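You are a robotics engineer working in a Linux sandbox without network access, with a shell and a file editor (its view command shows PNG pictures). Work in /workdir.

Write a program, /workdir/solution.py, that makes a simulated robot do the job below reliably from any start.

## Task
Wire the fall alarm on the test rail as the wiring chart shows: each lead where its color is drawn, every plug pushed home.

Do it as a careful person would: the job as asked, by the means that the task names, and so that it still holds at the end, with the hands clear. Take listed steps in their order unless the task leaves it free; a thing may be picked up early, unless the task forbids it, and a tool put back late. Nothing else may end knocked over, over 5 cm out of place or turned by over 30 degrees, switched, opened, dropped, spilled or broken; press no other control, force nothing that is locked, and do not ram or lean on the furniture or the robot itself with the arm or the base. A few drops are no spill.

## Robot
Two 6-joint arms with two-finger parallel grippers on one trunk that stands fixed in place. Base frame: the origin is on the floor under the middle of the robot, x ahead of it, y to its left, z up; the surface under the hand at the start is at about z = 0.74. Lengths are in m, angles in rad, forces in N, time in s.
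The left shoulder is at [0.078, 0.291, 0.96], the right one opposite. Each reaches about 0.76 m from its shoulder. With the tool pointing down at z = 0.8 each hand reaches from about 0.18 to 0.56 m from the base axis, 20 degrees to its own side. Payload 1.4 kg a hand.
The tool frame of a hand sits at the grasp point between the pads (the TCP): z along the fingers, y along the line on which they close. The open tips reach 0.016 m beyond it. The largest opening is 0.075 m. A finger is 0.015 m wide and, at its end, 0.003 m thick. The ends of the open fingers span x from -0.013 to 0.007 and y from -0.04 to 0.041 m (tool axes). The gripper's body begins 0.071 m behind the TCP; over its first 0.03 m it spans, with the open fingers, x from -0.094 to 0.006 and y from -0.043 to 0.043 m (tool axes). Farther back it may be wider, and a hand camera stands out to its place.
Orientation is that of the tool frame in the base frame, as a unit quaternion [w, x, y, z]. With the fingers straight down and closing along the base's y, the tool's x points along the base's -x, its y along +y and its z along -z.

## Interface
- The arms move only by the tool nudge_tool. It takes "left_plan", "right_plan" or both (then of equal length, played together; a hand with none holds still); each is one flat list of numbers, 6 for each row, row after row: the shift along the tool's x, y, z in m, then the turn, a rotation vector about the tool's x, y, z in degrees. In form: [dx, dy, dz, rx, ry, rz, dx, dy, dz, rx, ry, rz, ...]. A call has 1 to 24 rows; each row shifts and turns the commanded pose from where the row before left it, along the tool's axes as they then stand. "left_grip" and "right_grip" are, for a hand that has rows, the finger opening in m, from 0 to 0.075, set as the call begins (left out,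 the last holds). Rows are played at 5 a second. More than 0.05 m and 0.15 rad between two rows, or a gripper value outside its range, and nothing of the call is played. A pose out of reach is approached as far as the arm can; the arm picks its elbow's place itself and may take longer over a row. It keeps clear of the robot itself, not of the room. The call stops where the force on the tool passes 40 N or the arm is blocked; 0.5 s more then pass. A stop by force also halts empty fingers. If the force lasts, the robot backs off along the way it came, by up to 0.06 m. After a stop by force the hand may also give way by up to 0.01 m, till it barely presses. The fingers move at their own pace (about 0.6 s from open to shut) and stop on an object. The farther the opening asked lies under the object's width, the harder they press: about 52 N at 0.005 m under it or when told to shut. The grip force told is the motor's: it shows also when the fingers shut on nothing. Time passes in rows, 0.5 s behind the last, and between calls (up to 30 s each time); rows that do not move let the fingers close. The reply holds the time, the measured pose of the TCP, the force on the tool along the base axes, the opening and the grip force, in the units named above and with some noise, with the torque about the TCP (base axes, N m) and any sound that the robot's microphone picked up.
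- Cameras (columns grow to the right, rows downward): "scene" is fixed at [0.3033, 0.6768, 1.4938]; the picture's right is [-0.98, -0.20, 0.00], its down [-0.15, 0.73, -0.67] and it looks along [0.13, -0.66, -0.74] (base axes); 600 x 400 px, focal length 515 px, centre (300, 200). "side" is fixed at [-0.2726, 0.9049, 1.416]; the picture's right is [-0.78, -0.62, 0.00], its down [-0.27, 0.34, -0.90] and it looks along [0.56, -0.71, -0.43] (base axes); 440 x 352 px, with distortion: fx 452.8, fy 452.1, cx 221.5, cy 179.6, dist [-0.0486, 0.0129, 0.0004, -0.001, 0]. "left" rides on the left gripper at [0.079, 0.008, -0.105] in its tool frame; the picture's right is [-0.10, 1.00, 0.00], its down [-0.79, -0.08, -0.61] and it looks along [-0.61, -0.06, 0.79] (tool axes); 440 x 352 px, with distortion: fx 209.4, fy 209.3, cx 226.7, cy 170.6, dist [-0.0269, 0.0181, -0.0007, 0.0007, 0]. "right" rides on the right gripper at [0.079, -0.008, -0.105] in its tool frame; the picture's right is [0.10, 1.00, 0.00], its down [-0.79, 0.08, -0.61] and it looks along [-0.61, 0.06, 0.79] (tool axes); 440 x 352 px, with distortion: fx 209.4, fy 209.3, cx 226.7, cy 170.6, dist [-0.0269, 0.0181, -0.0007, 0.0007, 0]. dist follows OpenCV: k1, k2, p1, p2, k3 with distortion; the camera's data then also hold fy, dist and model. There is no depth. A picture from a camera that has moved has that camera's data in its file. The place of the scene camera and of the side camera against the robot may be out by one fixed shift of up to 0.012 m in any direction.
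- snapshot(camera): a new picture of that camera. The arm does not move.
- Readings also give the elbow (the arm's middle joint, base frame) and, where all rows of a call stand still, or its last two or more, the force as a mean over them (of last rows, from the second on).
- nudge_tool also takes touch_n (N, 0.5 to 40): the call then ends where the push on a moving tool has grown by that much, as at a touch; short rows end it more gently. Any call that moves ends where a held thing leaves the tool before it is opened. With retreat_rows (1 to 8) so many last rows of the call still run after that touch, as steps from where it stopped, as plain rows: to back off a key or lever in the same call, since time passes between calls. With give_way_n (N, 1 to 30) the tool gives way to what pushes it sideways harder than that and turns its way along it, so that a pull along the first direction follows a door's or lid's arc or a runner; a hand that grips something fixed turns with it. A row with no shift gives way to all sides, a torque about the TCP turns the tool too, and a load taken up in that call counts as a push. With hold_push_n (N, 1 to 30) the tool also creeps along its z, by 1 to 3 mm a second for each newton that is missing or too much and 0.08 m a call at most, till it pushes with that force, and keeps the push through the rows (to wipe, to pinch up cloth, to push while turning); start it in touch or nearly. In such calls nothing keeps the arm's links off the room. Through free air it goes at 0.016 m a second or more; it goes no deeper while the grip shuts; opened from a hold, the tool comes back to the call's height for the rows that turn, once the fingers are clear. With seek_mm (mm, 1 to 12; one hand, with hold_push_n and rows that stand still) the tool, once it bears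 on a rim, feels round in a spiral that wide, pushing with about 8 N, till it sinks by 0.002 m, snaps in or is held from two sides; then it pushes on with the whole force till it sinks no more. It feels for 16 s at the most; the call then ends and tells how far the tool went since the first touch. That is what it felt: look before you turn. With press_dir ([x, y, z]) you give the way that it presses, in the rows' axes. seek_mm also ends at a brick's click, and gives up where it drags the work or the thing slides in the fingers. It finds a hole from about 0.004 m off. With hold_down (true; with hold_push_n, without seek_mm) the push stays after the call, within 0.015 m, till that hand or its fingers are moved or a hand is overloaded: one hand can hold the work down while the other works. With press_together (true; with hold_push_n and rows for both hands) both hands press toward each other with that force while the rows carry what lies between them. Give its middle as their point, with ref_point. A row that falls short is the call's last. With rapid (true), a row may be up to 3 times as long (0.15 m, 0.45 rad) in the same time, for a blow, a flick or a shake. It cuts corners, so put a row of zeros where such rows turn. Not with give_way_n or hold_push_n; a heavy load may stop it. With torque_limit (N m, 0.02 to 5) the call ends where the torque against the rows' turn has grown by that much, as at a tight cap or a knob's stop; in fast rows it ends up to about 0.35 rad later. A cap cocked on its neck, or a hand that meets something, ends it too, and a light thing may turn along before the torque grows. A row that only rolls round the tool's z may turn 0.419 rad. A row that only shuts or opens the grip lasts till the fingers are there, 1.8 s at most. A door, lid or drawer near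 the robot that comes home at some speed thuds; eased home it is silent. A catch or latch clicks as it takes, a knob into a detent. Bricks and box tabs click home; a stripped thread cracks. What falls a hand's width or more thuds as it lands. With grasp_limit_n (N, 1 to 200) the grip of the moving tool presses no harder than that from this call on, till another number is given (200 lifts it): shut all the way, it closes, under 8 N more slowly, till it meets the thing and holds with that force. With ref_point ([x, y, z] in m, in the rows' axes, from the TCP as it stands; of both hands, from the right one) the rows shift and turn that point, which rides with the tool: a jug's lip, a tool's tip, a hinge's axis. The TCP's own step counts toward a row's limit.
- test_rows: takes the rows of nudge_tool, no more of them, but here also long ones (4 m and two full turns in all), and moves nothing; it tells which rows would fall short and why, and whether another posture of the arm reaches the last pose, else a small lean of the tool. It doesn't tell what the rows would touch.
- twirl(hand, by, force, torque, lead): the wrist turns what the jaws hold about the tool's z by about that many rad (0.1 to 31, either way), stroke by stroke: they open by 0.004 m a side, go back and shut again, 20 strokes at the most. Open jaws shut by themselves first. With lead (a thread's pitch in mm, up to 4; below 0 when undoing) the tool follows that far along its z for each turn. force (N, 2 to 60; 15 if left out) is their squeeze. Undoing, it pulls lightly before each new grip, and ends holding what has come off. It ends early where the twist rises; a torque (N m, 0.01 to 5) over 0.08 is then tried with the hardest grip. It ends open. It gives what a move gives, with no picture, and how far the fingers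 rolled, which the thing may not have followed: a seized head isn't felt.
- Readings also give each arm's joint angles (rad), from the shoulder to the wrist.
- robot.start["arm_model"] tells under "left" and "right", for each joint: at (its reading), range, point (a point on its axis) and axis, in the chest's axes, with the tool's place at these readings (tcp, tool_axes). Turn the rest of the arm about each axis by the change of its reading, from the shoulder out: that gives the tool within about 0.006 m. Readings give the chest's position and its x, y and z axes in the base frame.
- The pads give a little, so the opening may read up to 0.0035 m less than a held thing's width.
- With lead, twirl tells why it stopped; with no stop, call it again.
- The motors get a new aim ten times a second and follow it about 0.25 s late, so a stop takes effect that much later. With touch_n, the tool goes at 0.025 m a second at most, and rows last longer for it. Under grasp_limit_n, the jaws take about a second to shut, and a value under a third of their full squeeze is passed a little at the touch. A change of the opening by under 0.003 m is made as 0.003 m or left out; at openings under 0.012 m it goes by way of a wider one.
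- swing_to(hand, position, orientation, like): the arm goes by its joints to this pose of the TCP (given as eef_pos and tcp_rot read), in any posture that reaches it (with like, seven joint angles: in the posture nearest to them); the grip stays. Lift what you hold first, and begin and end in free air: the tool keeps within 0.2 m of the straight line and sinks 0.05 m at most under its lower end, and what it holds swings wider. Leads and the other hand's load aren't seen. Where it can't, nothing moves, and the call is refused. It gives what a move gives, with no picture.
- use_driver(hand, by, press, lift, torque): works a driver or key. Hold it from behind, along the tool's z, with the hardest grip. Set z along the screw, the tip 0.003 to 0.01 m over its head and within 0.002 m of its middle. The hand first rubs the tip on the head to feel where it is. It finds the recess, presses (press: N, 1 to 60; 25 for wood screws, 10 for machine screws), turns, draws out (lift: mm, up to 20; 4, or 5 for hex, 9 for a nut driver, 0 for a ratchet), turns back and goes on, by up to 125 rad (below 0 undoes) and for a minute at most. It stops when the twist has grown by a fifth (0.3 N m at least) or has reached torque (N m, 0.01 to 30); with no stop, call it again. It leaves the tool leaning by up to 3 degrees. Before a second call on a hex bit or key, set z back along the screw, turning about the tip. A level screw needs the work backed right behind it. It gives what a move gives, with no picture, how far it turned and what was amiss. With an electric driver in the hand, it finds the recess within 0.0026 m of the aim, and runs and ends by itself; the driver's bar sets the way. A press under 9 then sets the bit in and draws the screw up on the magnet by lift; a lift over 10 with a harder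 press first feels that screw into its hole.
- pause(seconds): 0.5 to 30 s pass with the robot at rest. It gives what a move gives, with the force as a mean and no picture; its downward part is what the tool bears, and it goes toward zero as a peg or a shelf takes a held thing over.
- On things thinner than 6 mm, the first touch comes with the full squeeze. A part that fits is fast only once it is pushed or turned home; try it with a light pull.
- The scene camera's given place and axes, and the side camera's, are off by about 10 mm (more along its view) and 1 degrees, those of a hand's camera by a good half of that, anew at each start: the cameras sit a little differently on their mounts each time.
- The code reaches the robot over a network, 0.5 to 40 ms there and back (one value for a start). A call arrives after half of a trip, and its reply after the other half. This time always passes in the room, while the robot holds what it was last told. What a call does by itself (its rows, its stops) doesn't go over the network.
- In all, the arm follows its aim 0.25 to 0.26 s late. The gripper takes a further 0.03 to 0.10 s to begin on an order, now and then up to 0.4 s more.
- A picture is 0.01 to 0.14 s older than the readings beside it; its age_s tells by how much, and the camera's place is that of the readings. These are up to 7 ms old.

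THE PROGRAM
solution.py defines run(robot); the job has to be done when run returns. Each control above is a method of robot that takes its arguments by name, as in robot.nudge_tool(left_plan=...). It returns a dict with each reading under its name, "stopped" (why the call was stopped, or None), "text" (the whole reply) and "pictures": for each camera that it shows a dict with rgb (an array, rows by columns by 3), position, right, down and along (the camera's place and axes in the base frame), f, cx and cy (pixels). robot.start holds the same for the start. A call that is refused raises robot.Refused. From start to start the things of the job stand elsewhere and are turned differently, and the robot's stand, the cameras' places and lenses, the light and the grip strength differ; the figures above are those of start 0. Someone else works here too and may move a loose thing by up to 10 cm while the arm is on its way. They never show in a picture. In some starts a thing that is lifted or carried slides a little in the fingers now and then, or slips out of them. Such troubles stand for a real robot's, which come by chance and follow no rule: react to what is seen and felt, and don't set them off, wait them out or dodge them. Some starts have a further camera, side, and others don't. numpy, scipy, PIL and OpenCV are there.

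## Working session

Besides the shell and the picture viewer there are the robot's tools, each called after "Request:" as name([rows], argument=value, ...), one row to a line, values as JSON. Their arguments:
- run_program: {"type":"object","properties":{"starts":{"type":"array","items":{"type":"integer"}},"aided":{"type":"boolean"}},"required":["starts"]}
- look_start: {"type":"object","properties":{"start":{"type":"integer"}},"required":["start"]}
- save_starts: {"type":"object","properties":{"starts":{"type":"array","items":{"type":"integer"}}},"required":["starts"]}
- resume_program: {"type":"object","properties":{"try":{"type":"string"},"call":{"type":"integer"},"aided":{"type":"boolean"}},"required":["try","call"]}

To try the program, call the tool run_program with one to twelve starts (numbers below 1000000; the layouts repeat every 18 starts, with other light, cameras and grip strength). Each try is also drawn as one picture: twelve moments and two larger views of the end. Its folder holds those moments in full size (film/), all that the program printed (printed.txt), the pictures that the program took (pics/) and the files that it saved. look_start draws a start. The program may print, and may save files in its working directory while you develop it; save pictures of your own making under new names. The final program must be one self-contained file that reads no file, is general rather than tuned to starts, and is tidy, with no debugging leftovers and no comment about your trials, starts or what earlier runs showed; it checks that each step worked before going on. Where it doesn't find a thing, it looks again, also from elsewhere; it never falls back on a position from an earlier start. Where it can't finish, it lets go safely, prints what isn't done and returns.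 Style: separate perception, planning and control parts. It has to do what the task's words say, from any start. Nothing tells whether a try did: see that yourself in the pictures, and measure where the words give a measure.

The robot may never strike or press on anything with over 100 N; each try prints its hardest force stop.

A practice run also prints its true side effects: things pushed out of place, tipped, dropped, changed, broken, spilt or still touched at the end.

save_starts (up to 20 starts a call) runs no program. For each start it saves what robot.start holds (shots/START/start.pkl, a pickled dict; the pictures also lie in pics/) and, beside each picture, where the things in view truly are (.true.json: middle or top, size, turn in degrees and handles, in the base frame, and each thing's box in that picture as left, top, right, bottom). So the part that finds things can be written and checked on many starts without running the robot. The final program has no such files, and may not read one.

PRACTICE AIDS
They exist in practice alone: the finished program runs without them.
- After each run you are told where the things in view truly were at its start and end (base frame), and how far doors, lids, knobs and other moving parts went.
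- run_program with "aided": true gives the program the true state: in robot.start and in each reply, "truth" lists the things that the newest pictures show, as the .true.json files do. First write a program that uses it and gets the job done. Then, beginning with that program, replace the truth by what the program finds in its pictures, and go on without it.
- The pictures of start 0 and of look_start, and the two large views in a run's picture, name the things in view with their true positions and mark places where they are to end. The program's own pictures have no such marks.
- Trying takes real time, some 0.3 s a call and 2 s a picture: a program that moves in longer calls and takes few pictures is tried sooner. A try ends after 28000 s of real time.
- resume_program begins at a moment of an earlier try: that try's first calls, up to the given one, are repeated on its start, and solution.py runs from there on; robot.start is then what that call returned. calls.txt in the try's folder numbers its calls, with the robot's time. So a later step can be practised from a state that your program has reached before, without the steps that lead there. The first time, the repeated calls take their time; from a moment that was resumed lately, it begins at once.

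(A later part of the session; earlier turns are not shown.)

Request:
run_program(starts=[200,201,202,203,204,205,206,207,208,209,210,211])

```text
start 200: the program ran to its end; ended at 1094 s after 582 calls; force stops 1, the hardest at 40 N; side effects: none; picture: runs/032_start200/film.png
truly, at the start (base frame, m): blue lead middle [0.312, 0.247, 0.743]; blue plug middle [0.309, 0.114, 0.747], turned 168.0 degrees; blue plug middle [0.26, 0.124, 0.747], turned 168.0 degrees; green lead middle [0.462, 0.363, 0.743]; green plug middle [0.465, 0.226, 0.747], turned 156.0 degrees; green plug middle [0.42, 0.246, 0.747], turned 156.0 degrees; yellow lead middle [0.296, -0.192, 0.743]; yellow plug middle [0.256, -0.065, 0.747], turned 7.0 degrees; yellow plug middle [0.305, -0.059, 0.747], turned 7.0 degrees; red lead middle [0.439, 0.079, 0.743]; red plug middle [0.438, -0.054, 0.747], turned 169.0 degrees; red plug middle [0.389, -0.045, 0.747], turned 169.0 degrees; black lead middle [0.378, -0.325, 0.743]; black plug middle [0.342, -0.207, 0.747], turned 5.0 degrees; black plug middle [0.392, -0.203, 0.747], turned 5.0 degrees; wiring chart middle [0.689, -0.001, 0.873], turned -90.0 degrees
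truly, at the end (base frame, m): blue lead middle [0.392, 0.29, 0.769]; blue plug middle [0.48, 0.39, 0.78], turned -90.0 degrees; blue plug middle [0.48, 0.181, 0.78], turned -90.0 degrees; green lead middle [0.378, 0.243, 0.759]; green plug middle [0.48, 0.135, 0.78], turned -90.0 degrees; green plug middle [0.48, 0.295, 0.78], turned -90.0 degrees; yellow lead middle [0.418, -0.041, 0.78]; yellow plug middle [0.48, -0.039, 0.78], turned 135.0 degrees; yellow plug middle [0.48, 0.089, 0.78], turned -90.0 degrees; red lead middle [0.389, -0.149, 0.769]; red plug middle [0.48, -0.255, 0.78], turned -90.0 degrees; red plug middle [0.48, -0.085, 0.78], turned -71.0 degrees; black lead middle [0.401, -0.218, 0.773]; black plug middle [0.47, -0.131, 0.78], turned -90.0 degrees; black plug middle [0.47, -0.38, 0.78], turned -90.0 degrees

start 201: the program ran to its end; ended at 1142 s after 615 calls; force stops 0; side effects: none; picture: runs/032_start201/film.png
truly, at the start (base frame, m): blue lead middle [0.317, 0.212, 0.743]; blue plug middle [0.348, 0.082, 0.747], turned -177.0 degrees; blue plug middle [0.298, 0.08, 0.747], turned -177.0 degrees; green lead middle [0.493, 0.254, 0.743]; green plug middle [0.503, 0.121, 0.747], turned 173.0 degrees; green plug middle [0.453, 0.127, 0.747], turned 173.0 degrees; yellow lead middle [0.318, -0.223, 0.743]; yellow plug middle [0.342, -0.092, 0.747], turned -21.0 degrees; yellow plug middle [0.389, -0.11, 0.747], turned -21.0 degrees; red lead middle [0.466, -0.015, 0.743]; red plug middle [0.484, -0.147, 0.747], turned 177.0 degrees; red plug middle [0.434, -0.145, 0.747], turned 177.0 degrees; black lead middle [0.422, -0.372, 0.743]; black plug middle [0.388, -0.253, 0.747], turned 4.0 degrees; black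 plug middle [0.438, -0.25, 0.747], turned 4.0 degrees
truly, at the end (base frame, m): blue lead middle [0.412, 0.236, 0.76]; blue plug middle [0.53, 0.34, 0.78], turned -90.0 degrees; blue plug middle [0.53, 0.131, 0.78], turned -90.0 degrees; green lead middle [0.407, 0.171, 0.76]; green plug middle [0.53, 0.245, 0.78], turned -90.0 degrees; green plug middle [0.53, 0.085, 0.78], turned -90.0 degrees; yellow lead middle [0.405, -0.032, 0.758]; yellow plug middle [0.53, 0.039, 0.78], turned -90.0 degrees; yellow plug middle [0.53, -0.089, 0.78], turned -90.0 degrees; red lead middle [0.408, -0.217, 0.757]; red plug middle [0.53, -0.135, 0.78], turned -90.0 degrees; red plug middle [0.53, -0.305, 0.78], turned -90.0 degrees; black lead middle [0.418, -0.305, 0.76]; black plug middle [0.519, -0.181, 0.78], turned -89.0 degrees; black plug middle [0.52, -0.43, 0.78], turned -91.0 degrees

start 202: the program ran to its end; ended at 1209 s after 624 calls; force stops 0; side effects: none; picture: runs/032_start202/film.png
truly, at the start (base frame, m): blue lead middle [0.426, 0.179, 0.744]; blue plug middle [0.468, 0.05, 0.747], turned 168.0 degrees; blue plug middle [0.419, 0.06, 0.747], turned 168.0 degrees; green lead middle [0.425, 0.336, 0.743]; green plug middle [0.494, 0.223, 0.747], turned -160.0 degrees; green plug middle [0.447, 0.205, 0.747], turned -160.0 degrees; yellow lead middle [0.404, -0.227, 0.743]; yellow plug middle [0.357, -0.101, 0.747], turned 9.0 degrees; yellow plug middle [0.406, -0.094, 0.747], turned 10.0 degrees; red lead middle [0.481, 0.05, 0.743]; red plug middle [0.509, -0.082, 0.747], turned 174.0 degrees; red plug middle [0.459, -0.077, 0.747], turned 174.0 degrees; black lead middle [0.401, -0.285, 0.745]; black plug middle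 [0.455, -0.171, 0.747], turned -40.0 degrees; black plug middle [0.497, -0.208, 0.747], turned -36.0 degrees
truly, at the end (base frame, m): blue lead middle [0.417, 0.278, 0.757]; blue plug middle [0.53, 0.39, 0.78], turned -90.0 degrees; blue plug middle [0.53, 0.181, 0.78], turned -90.0 degrees; green lead middle [0.406, 0.217, 0.759]; green plug middle [0.53, 0.295, 0.78], turned -90.0 degrees; green plug middle [0.53, 0.135, 0.78], turned -90.0 degrees; yellow lead middle [0.486, -0.039, 0.776]; yellow plug middle [0.53, -0.039, 0.78], turned 99.0 degrees; yellow plug middle [0.53, 0.089, 0.78], turned -90.0 degrees; red lead middle [0.437, -0.219, 0.766]; red plug middle [0.53, -0.085, 0.78], turned -90.0 degrees; red plug middle [0.53, -0.255, 0.78], turned -90.0 degrees; black lead middle [0.418, -0.26, 0.761]; black plug middle [0.519, -0.131, 0.78], turned -88.0 degrees; black plug middle [0.52, -0.379, 0.78], turned -91.0 degrees

start 203: the program ran to its end; ended at 1260 s after 653 calls; force stops 0; side effects: none; picture: runs/032_start203/film.png
truly, at the start (base frame, m): blue lead middle [0.344, 0.25, 0.743]; blue plug middle [0.37, 0.118, 0.747], turned 176.0 degrees; blue plug middle [0.32, 0.121, 0.747], turned 176.0 degrees; green lead middle [0.427, 0.417, 0.743]; green plug middle [0.439, 0.284, 0.747], turned 174.0 degrees; green plug middle [0.389, 0.289, 0.747], turned 174.0 degrees; yellow lead middle [0.258, -0.114, 0.743]; yellow plug middle [0.267, 0.019, 0.747], turned -15.0 degrees; yellow plug middle [0.316, 0.006, 0.747], turned -15.0 degrees; red lead middle [0.424, 0.205, 0.743]; red plug middle [0.459, 0.081, 0.747], turned -177.0 degrees; red plug middle [0.409, 0.078, 0.747], turned -177.0 degrees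; black lead middle [0.432, -0.298, 0.743]; black plug middle [0.389, -0.183, 0.747], turned 8.0 degrees; black plug middle [0.438, -0.175, 0.747], turned 8.0 degrees; wiring chart middle [0.7, 0.168, 0.873], turned -98.0 degrees
truly, at the end (base frame, m): blue lead middle [0.37, 0.317, 0.764]; blue plug middle [0.48, 0.44, 0.78], turned -90.0 degrees; blue plug middle [0.48, 0.231, 0.78], turned -90.0 degrees; green lead middle [0.374, 0.295, 0.759]; green plug middle [0.48, 0.185, 0.78], turned -91.0 degrees; green plug middle [0.48, 0.345, 0.78], turned -90.0 degrees; yellow lead middle [0.354, 0.074, 0.76]; yellow plug middle [0.48, 0.139, 0.78], turned -90.0 degrees; yellow plug middle [0.48, 0.011, 0.78], turned -90.0 degrees; red lead middle [0.369, -0.106, 0.774]; red plug middle [0.48, -0.205, 0.78], turned -90.0 degrees; red plug middle [0.48, -0.035, 0.78], turned 90.0 degrees; black lead middle [0.369, -0.197, 0.762]; black plug middle [0.47, -0.081, 0.78], turned -89.0 degrees; black plug middle [0.469, -0.329, 0.78], turned -93.0 degrees

start 204: the program ran to its end; ended at 847 s after 473 calls; force stops 0; side effects: none; picture: runs/032_start204/film.png
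truly, at the start (base frame, m): blue lead middle [0.349, 0.142, 0.743]; blue plug middle [0.338, 0.007, 0.747], turned 150.0 degrees; blue plug middle [0.295, 0.032, 0.747], turned 150.0 degrees; green lead middle [0.396, 0.259, 0.743]; green plug middle [0.45, 0.137, 0.747], turned -167.0 degrees; green plug middle [0.401, 0.126, 0.747], turned -167.0 degrees; yellow lead middle [0.261, -0.3, 0.743]; yellow plug middle [0.305, -0.174, 0.747], turned -30.0 degrees; yellow plug middle [0.348, -0.199, 0.747], turned -30.0 degrees; red lead middle [0.422, -0.064, 0.743]; red plug middle [0.445, -0.195, 0.747], turned 180.0 degrees; red plug middle [0.395, -0.195, 0.747], turned 180.0 degrees; black lead middle [0.457, -0.425, 0.743]; black plug middle [0.422, -0.314, 0.747], turned 19.0 degrees; black plug middle [0.47, -0.298, 0.747], turned 19.0 degrees
truly, at the end (base frame, m): blue lead middle [0.363, 0.174, 0.761]; blue plug middle [0.48, 0.29, 0.78], turned -90.0 degrees; blue plug middle [0.48, 0.081, 0.78], turned -90.0 degrees; green lead middle [0.361, 0.134, 0.762]; green plug middle [0.48, 0.195, 0.78], turned -90.0 degrees; green plug middle [0.48, 0.035, 0.78], turned -90.0 degrees; yellow lead middle [0.364, -0.108, 0.761]; yellow plug middle [0.48, -0.011, 0.78], turned -90.0 degrees; yellow plug middle [0.48, -0.139, 0.78], turned -90.0 degrees; red lead middle [0.36, -0.252, 0.762]; red plug middle [0.48, -0.185, 0.78], turned -90.0 degrees; red plug middle [0.48, -0.355, 0.78], turned -90.0 degrees; black lead middle [0.387, -0.356, 0.765]; black plug middle [0.47, -0.48, 0.78], turned -91.0 degrees; black plug middle [0.47, -0.231, 0.78], turned -89.0 degrees

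start 205: the program ran to its end; ended at 648 s after 352 calls; force stops 0; side effects: none; picture: runs/032_start205/film.png
truly, at the start (base frame, m): blue lead middle [0.266, 0.171, 0.743]; blue plug middle [0.338, 0.058, 0.747], turned -158.0 degrees; blue plug middle [0.291, 0.04, 0.747], turned -158.0 degrees; green lead middle [0.425, 0.264, 0.743]; green plug middle [0.437, 0.131, 0.747], turned 174.0 degrees; green plug middle [0.387, 0.136, 0.747], turned 174.0 degrees; yellow lead middle [0.32, -0.24, 0.743]; yellow plug middle [0.289, -0.11, 0.747], turned 2.0 degrees; yellow plug middle [0.339, -0.108, 0.747], turned 2.0 degrees; red lead middle [0.399, -0.075, 0.743]; red plug middle [0.449, -0.199, 0.747], turned -169.0 degrees; red plug middle [0.4, -0.208, 0.747], turned -169.0 degrees; black lead middle [0.446, -0.433, 0.743]; black plug middle [0.399, -0.321, 0.747], turned 14.0 degrees; black plug middle [0.447, -0.308, 0.747], turned 14.0 degrees
truly, at the end (base frame, m): blue lead middle [0.361, 0.185, 0.76]; blue plug middle [0.48, 0.29, 0.78], turned -89.0 degrees; blue plug middle [0.48, 0.081, 0.78], turned -90.0 degrees; green lead middle [0.43, 0.186, 0.778]; green plug middle [0.48, 0.195, 0.78], turned -90.0 degrees; green plug middle [0.48, 0.035, 0.78], turned -91.0 degrees; yellow lead middle [0.354, -0.078, 0.76]; yellow plug middle [0.48, -0.011, 0.78], turned -90.0 degrees; yellow plug middle [0.48, -0.139, 0.78], turned -90.0 degrees; red lead middle [0.357, -0.268, 0.76]; red plug middle [0.48, -0.185, 0.78], turned -90.0 degrees; red plug middle [0.48, -0.355, 0.78], turned -90.0 degrees; black lead middle [0.369, -0.353, 0.761]; black plug middle [0.47, -0.231, 0.78], turned -90.0 degrees; black plug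 middle [0.47, -0.48, 0.78], turned -91.0 degrees

start 206: the program ran to its end; ended at 959 s after 500 calls; force stops 0; side effects: none; picture: runs/032_start206/film.png
truly, at the start (base frame, m): blue lead middle [0.428, 0.249, 0.744]; blue plug middle [0.388, 0.122, 0.747], turned 153.0 degrees; blue plug middle [0.344, 0.146, 0.747], turned 152.0 degrees; green lead middle [0.483, 0.301, 0.743]; green plug middle [0.499, 0.169, 0.747], turned 176.0 degrees; green plug middle [0.458, 0.171, 0.748], turned -180.0 degrees; yellow lead middle [0.382, -0.152, 0.743]; yellow plug middle [0.343, -0.025, 0.747], turned 6.0 degrees; yellow plug middle [0.393, -0.019, 0.747], turned 6.0 degrees; red lead middle [0.484, 0.036, 0.743]; red plug middle [0.508, -0.095, 0.747], turned 180.0 degrees; red plug middle [0.458, -0.095, 0.747], turned 180.0 degrees; black lead middle [0.43, -0.315, 0.743]; black plug middle [0.457, -0.195, 0.747], turned -25.0 degrees; black plug middle [0.503, -0.216, 0.747], turned -25.0 degrees
truly, at the end (base frame, m): blue lead middle [0.471, 0.288, 0.763]; blue plug middle [0.53, 0.39, 0.78], turned -90.0 degrees; blue plug middle [0.53, 0.181, 0.78], turned -90.0 degrees; green lead middle [0.488, 0.254, 0.765]; green plug middle [0.53, 0.295, 0.78], turned -90.0 degrees; green plug middle [0.53, 0.135, 0.78], turned -90.0 degrees; yellow lead middle [0.404, 0.022, 0.76]; yellow plug middle [0.53, 0.089, 0.78], turned -89.0 degrees; yellow plug middle [0.53, -0.039, 0.78], turned -90.0 degrees; red lead middle [0.407, -0.168, 0.76]; red plug middle [0.53, -0.085, 0.78], turned -90.0 degrees; red plug middle [0.53, -0.255, 0.78], turned -90.0 degrees; black lead middle [0.42, -0.254, 0.759]; black plug middle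 [0.52, -0.131, 0.78], turned -90.0 degrees; black plug middle [0.52, -0.379, 0.78], turned -91.0 degrees

start 207: the program ran to its end; ended at 657 s after 348 calls; force stops 0; side effects: none; picture: runs/032_start207/film.png
truly, at the start (base frame, m): blue lead middle [0.273, 0.147, 0.743]; blue plug middle [0.35, 0.039, 0.747], turned -155.0 degrees; blue plug middle [0.305, 0.018, 0.747], turned -155.0 degrees; green lead middle [0.45, 0.274, 0.743]; green plug middle [0.499, 0.15, 0.747], turned -169.0 degrees; green plug middle [0.45, 0.141, 0.747], turned -169.0 degrees; yellow lead middle [0.328, -0.211, 0.743]; yellow plug middle [0.302, -0.081, 0.747], turned 1.0 degrees; yellow plug middle [0.352, -0.08, 0.747], turned 1.0 degrees; red lead middle [0.399, 0.071, 0.743]; red plug middle [0.483, -0.033, 0.747], turned -152.0 degrees; red plug middle [0.439, -0.057, 0.747], turned -152.0 degrees; black lead middle [0.449, -0.384, 0.743]; black plug middle [0.437, -0.261, 0.747], turned -6.0 degrees; black plug middle [0.487, -0.267, 0.747], turned -6.0 degrees
truly, at the end (base frame, m): blue lead middle [0.411, 0.236, 0.761]; blue plug middle [0.53, 0.34, 0.78], turned -90.0 degrees; blue plug middle [0.53, 0.131, 0.78], turned -90.0 degrees; green lead middle [0.406, 0.167, 0.76]; green plug middle [0.53, 0.245, 0.78], turned -90.0 degrees; green plug middle [0.53, 0.085, 0.78], turned -90.0 degrees; yellow lead middle [0.436, -0.083, 0.764]; yellow plug middle [0.53, 0.039, 0.78], turned -90.0 degrees; yellow plug middle [0.53, -0.089, 0.78], turned -90.0 degrees; red lead middle [0.43, -0.203, 0.762]; red plug middle [0.53, -0.135, 0.78], turned -90.0 degrees; red plug middle [0.53, -0.305, 0.78], turned -88.0 degrees; black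 lead middle [0.419, -0.306, 0.759]; black plug middle [0.52, -0.181, 0.78], turned -90.0 degrees; black plug middle [0.519, -0.43, 0.78], turned -91.0 degrees

start 208: the program ran to its end; ended at 938 s after 476 calls; force stops 0; side effects: none; picture: runs/032_start208/film.png
truly, at the start (base frame, m): blue lead middle [0.317, 0.23, 0.743]; blue plug middle [0.327, 0.097, 0.747], turned 173.0 degrees; blue plug middle [0.277, 0.103, 0.747], turned 173.0 degrees; green lead middle [0.425, 0.388, 0.743]; green plug middle [0.452, 0.257, 0.747], turned -179.0 degrees; green plug middle [0.402, 0.257, 0.747], turned -179.0 degrees; yellow lead middle [0.279, -0.123, 0.743]; yellow plug middle [0.245, 0.005, 0.747], turned 4.0 degrees; yellow plug middle [0.294, 0.009, 0.747], turned 4.0 degrees; red lead middle [0.454, 0.073, 0.743]; red plug middle [0.441, -0.063, 0.747], turned 149.0 degrees; red plug middle [0.399, -0.037, 0.747], turned 149.0 degrees; black lead middle [0.452, -0.302, 0.743]; black plug middle [0.411, -0.191, 0.747], turned 16.0 degrees; black plug middle [0.459, -0.177, 0.747], turned 16.0 degrees
truly, at the end (base frame, m): blue lead middle [0.374, 0.333, 0.761]; blue plug middle [0.48, 0.44, 0.78], turned -90.0 degrees; blue plug middle [0.48, 0.231, 0.78], turned -90.0 degrees; green lead middle [0.357, 0.274, 0.759]; green plug middle [0.48, 0.345, 0.78], turned -90.0 degrees; green plug middle [0.48, 0.185, 0.78], turned -90.0 degrees; yellow lead middle [0.37, 0.033, 0.76]; yellow plug middle [0.48, 0.139, 0.78], turned -90.0 degrees; yellow plug middle [0.48, 0.011, 0.78], turned -90.0 degrees; red lead middle [0.363, -0.101, 0.76]; red plug middle [0.48, -0.035, 0.78], turned -90.0 degrees; red plug middle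 [0.48, -0.205, 0.78], turned -90.0 degrees; black lead middle [0.369, -0.202, 0.758]; black plug middle [0.47, -0.081, 0.78], turned -90.0 degrees; black plug middle [0.47, -0.33, 0.78], turned -91.0 degrees

start 209: the program ran to its end; ended at 879 s after 478 calls; force stops 0; side effects: none; picture: runs/032_start209/film.png
truly, at the start (base frame, m): blue lead middle [0.422, 0.118, 0.743]; blue plug middle [0.421, -0.015, 0.747], turned 168.0 degrees; blue plug middle [0.372, -0.005, 0.747], turned 168.0 degrees; green lead middle [0.504, 0.334, 0.743]; green plug middle [0.506, 0.198, 0.747], turned 165.0 degrees; green plug middle [0.458, 0.212, 0.747], turned 165.0 degrees; yellow lead middle [0.398, -0.24, 0.743]; yellow plug middle [0.35, -0.116, 0.747], turned 10.0 degrees; yellow plug middle [0.399, -0.107, 0.747], turned 10.0 degrees; red lead middle [0.486, 0.021, 0.743]; red plug middle [0.491, -0.113, 0.747], turned 172.0 degrees; red plug middle [0.442, -0.105, 0.747], turned 172.0 degrees; black lead middle [0.371, -0.359, 0.744]; black plug middle [0.34, -0.239, 0.747], turned 2.0 degrees; black plug middle [0.391, -0.237, 0.748], turned 4.0 degrees
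truly, at the end (base frame, m): blue lead middle [0.44, 0.209, 0.762]; blue plug middle [0.53, 0.34, 0.78], turned -90.0 degrees; blue plug middle [0.53, 0.131, 0.78], turned 90.0 degrees; green lead middle [0.428, 0.164, 0.755]; green plug middle [0.53, 0.085, 0.78], turned -90.0 degrees; green plug middle [0.53, 0.245, 0.78], turned -90.0 degrees; yellow lead middle [0.405, -0.032, 0.758]; yellow plug middle [0.53, 0.039, 0.78], turned -90.0 degrees; yellow plug middle [0.53, -0.089, 0.78], turned -90.0 degrees; red lead middle [0.429, -0.222, 0.76]; red plug middle [0.53, -0.305, 0.78], turned -90.0 degrees; red plug middle [0.53, -0.135, 0.78], turned -90.0 degrees; black lead middle [0.419, -0.305, 0.759]; black plug middle [0.52, -0.181, 0.78], turned -89.0 degrees; black plug middle [0.519, -0.429, 0.78], turned -91.0 degrees

start 210: the program ran to its end; ended at 1147 s after 634 calls; force stops 0; side effects: none; picture: runs/032_start210/film.png
truly, at the start (base frame, m): blue lead middle [0.246, 0.311, 0.743]; blue plug middle [0.302, 0.19, 0.747], turned -166.0 degrees; blue plug middle [0.253, 0.178, 0.747], turned -166.0 degrees; green lead middle [0.455, 0.451, 0.743]; green plug middle [0.45, 0.315, 0.747], turned 158.0 degrees; green plug middle [0.403, 0.334, 0.747], turned 158.0 degrees; yellow lead middle [0.376, -0.021, 0.743]; yellow plug middle [0.366, 0.113, 0.747], turned -10.0 degrees; yellow plug middle [0.415, 0.104, 0.747], turned -10.0 degrees; red lead middle [0.418, 0.125, 0.743]; red plug middle [0.44, -0.007, 0.747], turned 179.0 degrees; red plug middle [0.39, -0.006, 0.747], turned 179.0 degrees; black lead middle [0.456, -0.214, 0.743]; black plug middle [0.412, -0.111, 0.747], turned 29.0 degrees; black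 plug middle [0.455, -0.087, 0.747], turned 29.0 degrees; wiring chart middle [0.694, 0.192, 0.873], turned -88.0 degrees
truly, at the end (base frame, m): blue lead middle [0.426, 0.396, 0.763]; blue plug middle [0.48, 0.49, 0.78], turned -90.0 degrees; blue plug middle [0.48, 0.281, 0.78], turned -90.0 degrees; green lead middle [0.371, 0.318, 0.76]; green plug middle [0.48, 0.235, 0.78], turned -90.0 degrees; green plug middle [0.48, 0.395, 0.78], turned -90.0 degrees; yellow lead middle [0.36, 0.106, 0.756]; yellow plug middle [0.48, 0.189, 0.78], turned -90.0 degrees; yellow plug middle [0.48, 0.061, 0.78], turned -90.0 degrees; red lead middle [0.376, -0.035, 0.758]; red plug middle [0.48, 0.015, 0.78], turned -90.0 degrees; red plug middle [0.48, -0.155, 0.78], turned -89.0 degrees; black lead middle [0.37, -0.148, 0.76]; black plug middle [0.469, -0.031, 0.78], turned -90.0 degrees

start 211: the program ran to its end; ended at 1533 s after 854 calls; force stops 2, the hardest at 42 N; side effects: none; picture: runs/032_start211/film.png
truly, at the start (base frame, m): blue lead middle [0.437, 0.262, 0.743]; blue plug middle [0.39, 0.136, 0.747], turned 144.0 degrees; blue plug middle [0.349, 0.165, 0.747], turned 144.0 degrees; green lead middle [0.504, 0.346, 0.743]; green plug middle [0.494, 0.204, 0.747], turned 156.0 degrees; green plug middle [0.479, 0.24, 0.747], turned 159.0 degrees; yellow lead middle [0.381, -0.201, 0.743]; yellow plug middle [0.329, -0.078, 0.747], turned 12.0 degrees; yellow plug middle [0.378, -0.068, 0.747], turned 12.0 degrees; red lead middle [0.467, 0.086, 0.743]; red plug middle [0.507, -0.041, 0.747], turned -173.0 degrees; red plug middle [0.457, -0.047, 0.747], turned -173.0 degrees; black lead middle [0.492, -0.333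, 0.743]; black plug middle [0.45, -0.218, 0.747], turned 10.0 degrees; black plug middle [0.499, -0.209, 0.747], turned 10.0 degrees
truly, at the end (base frame, m): blue lead middle [0.413, 0.285, 0.76]; blue plug middle [0.53, 0.39, 0.78], turned -90.0 degrees; blue plug middle [0.53, 0.181, 0.78], turned -90.0 degrees; green lead middle [0.432, 0.209, 0.759]; green plug middle [0.53, 0.135, 0.78], turned -90.0 degrees; green plug middle [0.53, 0.295, 0.78], turned -90.0 degrees; yellow lead middle [0.457, -0.045, 0.767]; yellow plug middle [0.53, 0.089, 0.78], turned -89.0 degrees; yellow plug middle [0.53, -0.039, 0.78], turned -90.0 degrees; red lead middle [0.446, -0.168, 0.768]; red plug middle [0.53, -0.085, 0.78], turned -90.0 degrees; red plug middle [0.53, -0.255, 0.78], turned -90.0 degrees; black lead middle [0.421, -0.252, 0.761]; black plug middle [0.52, -0.131, 0.78], turned -90.0 degrees; black plug middle [0.519, -0.38, 0.78], turned -91.0 degrees
```

```bash
cd /workdir; for d in runs/032_*; do echo $d $(wc -c < $d/printed.txt) $(cat $d/printed.txt); done; ls runs/032_start210 runs/032_start210/film; ls runs/032_start210/pics | tail -8; cmp solution.py /tmp/final_v10.py && echo same
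```

```text
runs/032_start200 0
runs/032_start201 0
runs/032_start202 0
runs/032_start203 0
runs/032_start204 0
runs/032_start205 0
runs/032_start206 0
runs/032_start207 0
runs/032_start208 0
runs/032_start209 0
runs/032_start210 0
runs/032_start211 0
runs/032_start210:
calls.txt
film
film.png
pics
printed.txt
solution.py

runs/032_start210/film:
00_0s.png
01_41s.png
02_90s.png
03_133s.png
04_195s.png
05_278s.png
06_391s.png
07_540s.png
08_742s.png
09_872s.png
10_1023s.png
11_1147s.png
681_right.json
681_right.png
684_right.json
684_right.png
687_left.json
687_left.png
689_left.json
689_left.png
same
```

View /workdir/runs/032_start210/film.png

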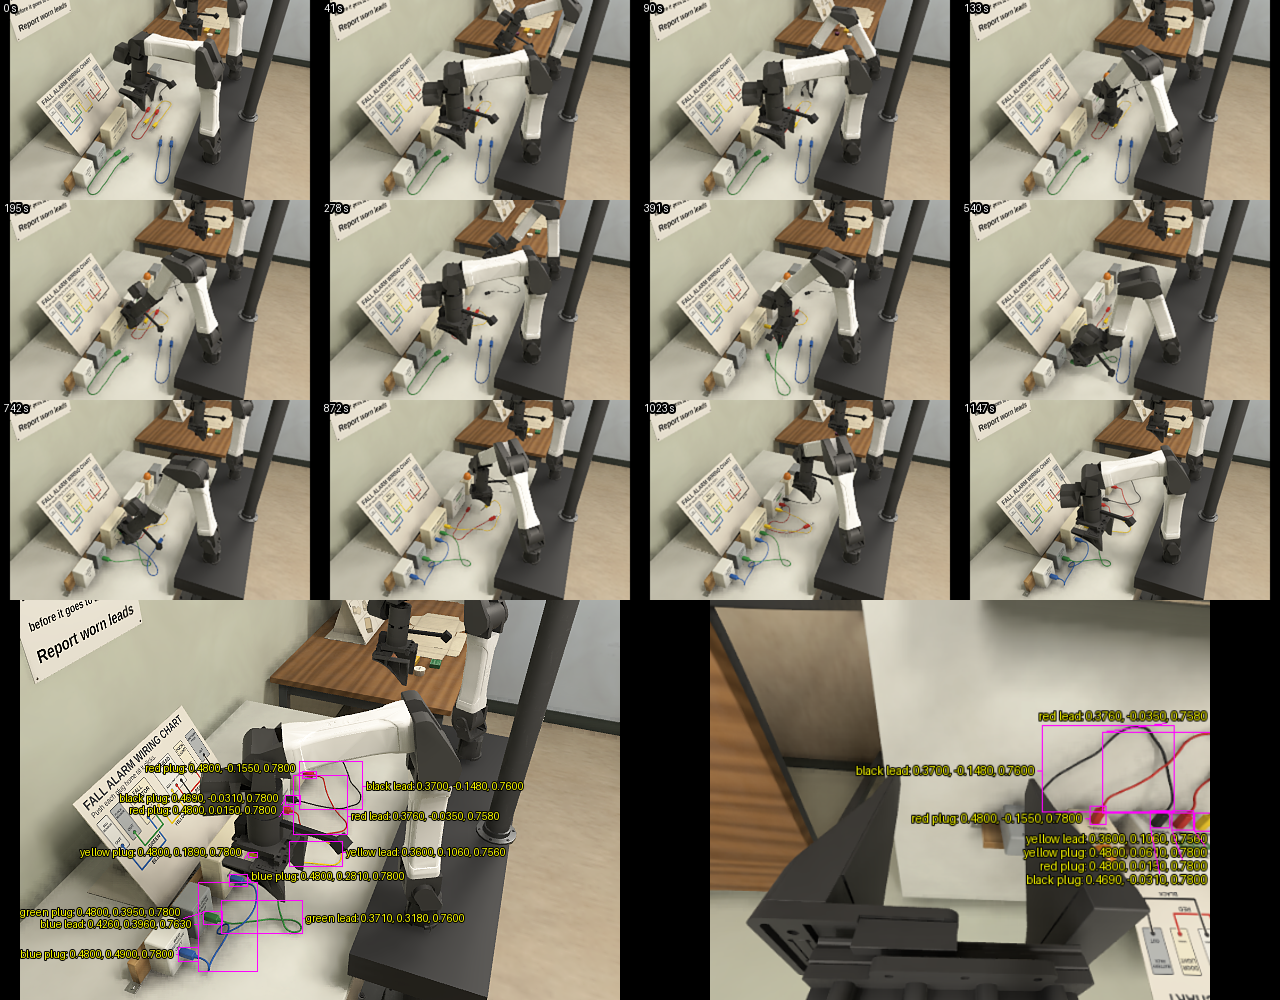

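```bash
cd /workdir; cmp solution.py /tmp/final_v10.py && echo same; wc -l solution.py; ls runs/032_start210 ; ls runs/032_start210/pics | tail -12; cat runs/032_start210/printed.txt | head; grep -n "open(\|import " solution.py
```

```text
same
2341 solution.py
calls.txt
film
film.png
pics
printed.txt
solution.py
670_right.json
670_right.png
679_right.json
679_right.png
681_right.json
681_right.png
684_right.json
684_right.png
687_left.json
687_left.png
689_left.json
689_left.png
9:import functools
10:import itertools
11:from collections import Counter
12:from dataclasses import dataclass, replace
14:import cv2
15:import numpy as np
```

View /workdir/runs/032_start210/pics/684_right.png

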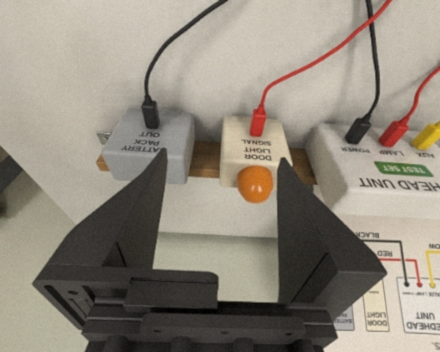

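View /workdir/runs/032_start210/pics/681_right.png

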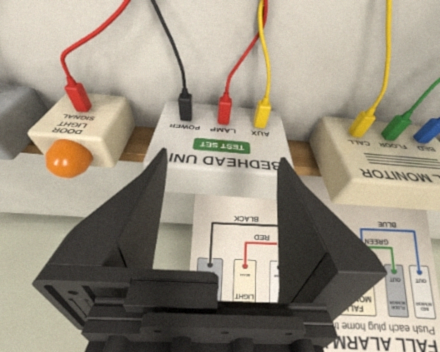

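```bash
cd /workdir; python3 -m py_compile solution.py && echo compiles; sed -n 1,20p solution.py; echo ...; grep -n -i "truth\|debug\|trial\|todo\|earlier run\|imwrite\|pickle\|np.save\|np.load" solution.py; echo "--- prints"; grep -n "print(" solution.py; echo "--- run"; sed -n '/^def run/,$p' solution.py; for d in runs/032_start*; do echo "$d $(cmp -s $d/solution.py solution.py && echo samefile) printed=$(wc -c < $d/printed.txt)"; done
```

```text
compiles
"""Wire the fall alarm on the test rail as its wiring chart shows.

The marks printed on the rail's units serve as a gauge: each picture of a hand camera that shows
some of them tells where that hand really is. Every plug is found on the table, picked up, measured
in the fingers, lined up with its socket, pushed home and checked.

Parts: known shapes, geometry, perception, planning, control, the job.
"""
import functools
import itertools
from collections import Counter
from dataclasses import dataclass, replace

import cv2
import numpy as np

# ======================================================================================
# Known shapes (m)
# ======================================================================================

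...
--- prints
2339:            print("Stopped:", failure)
2341:        print("Not done:", "; ".join(job.left_to_do()))
--- run
def run(robot):
    job = Job(robot)
    for task in (job.work, job.withdraw):
        try:
            task()
        except MISHAPS as failure:
            print("Stopped:", failure)
    if job.left_to_do():
        print("Not done:", "; ".join(job.left_to_do()))
runs/032_start200 samefile printed=0
runs/032_start201 samefile printed=0
runs/032_start202 samefile printed=0
runs/032_start203 samefile printed=0
runs/032_start204 samefile printed=0
runs/032_start205 samefile printed=0
runs/032_start206 samefile printed=0
runs/032_start207 samefile printed=0
runs/032_start208 samefile printed=0
runs/032_start209 samefile printed=0
runs/032_start210 samefile printed=0
runs/032_start211 samefile printed=0
```

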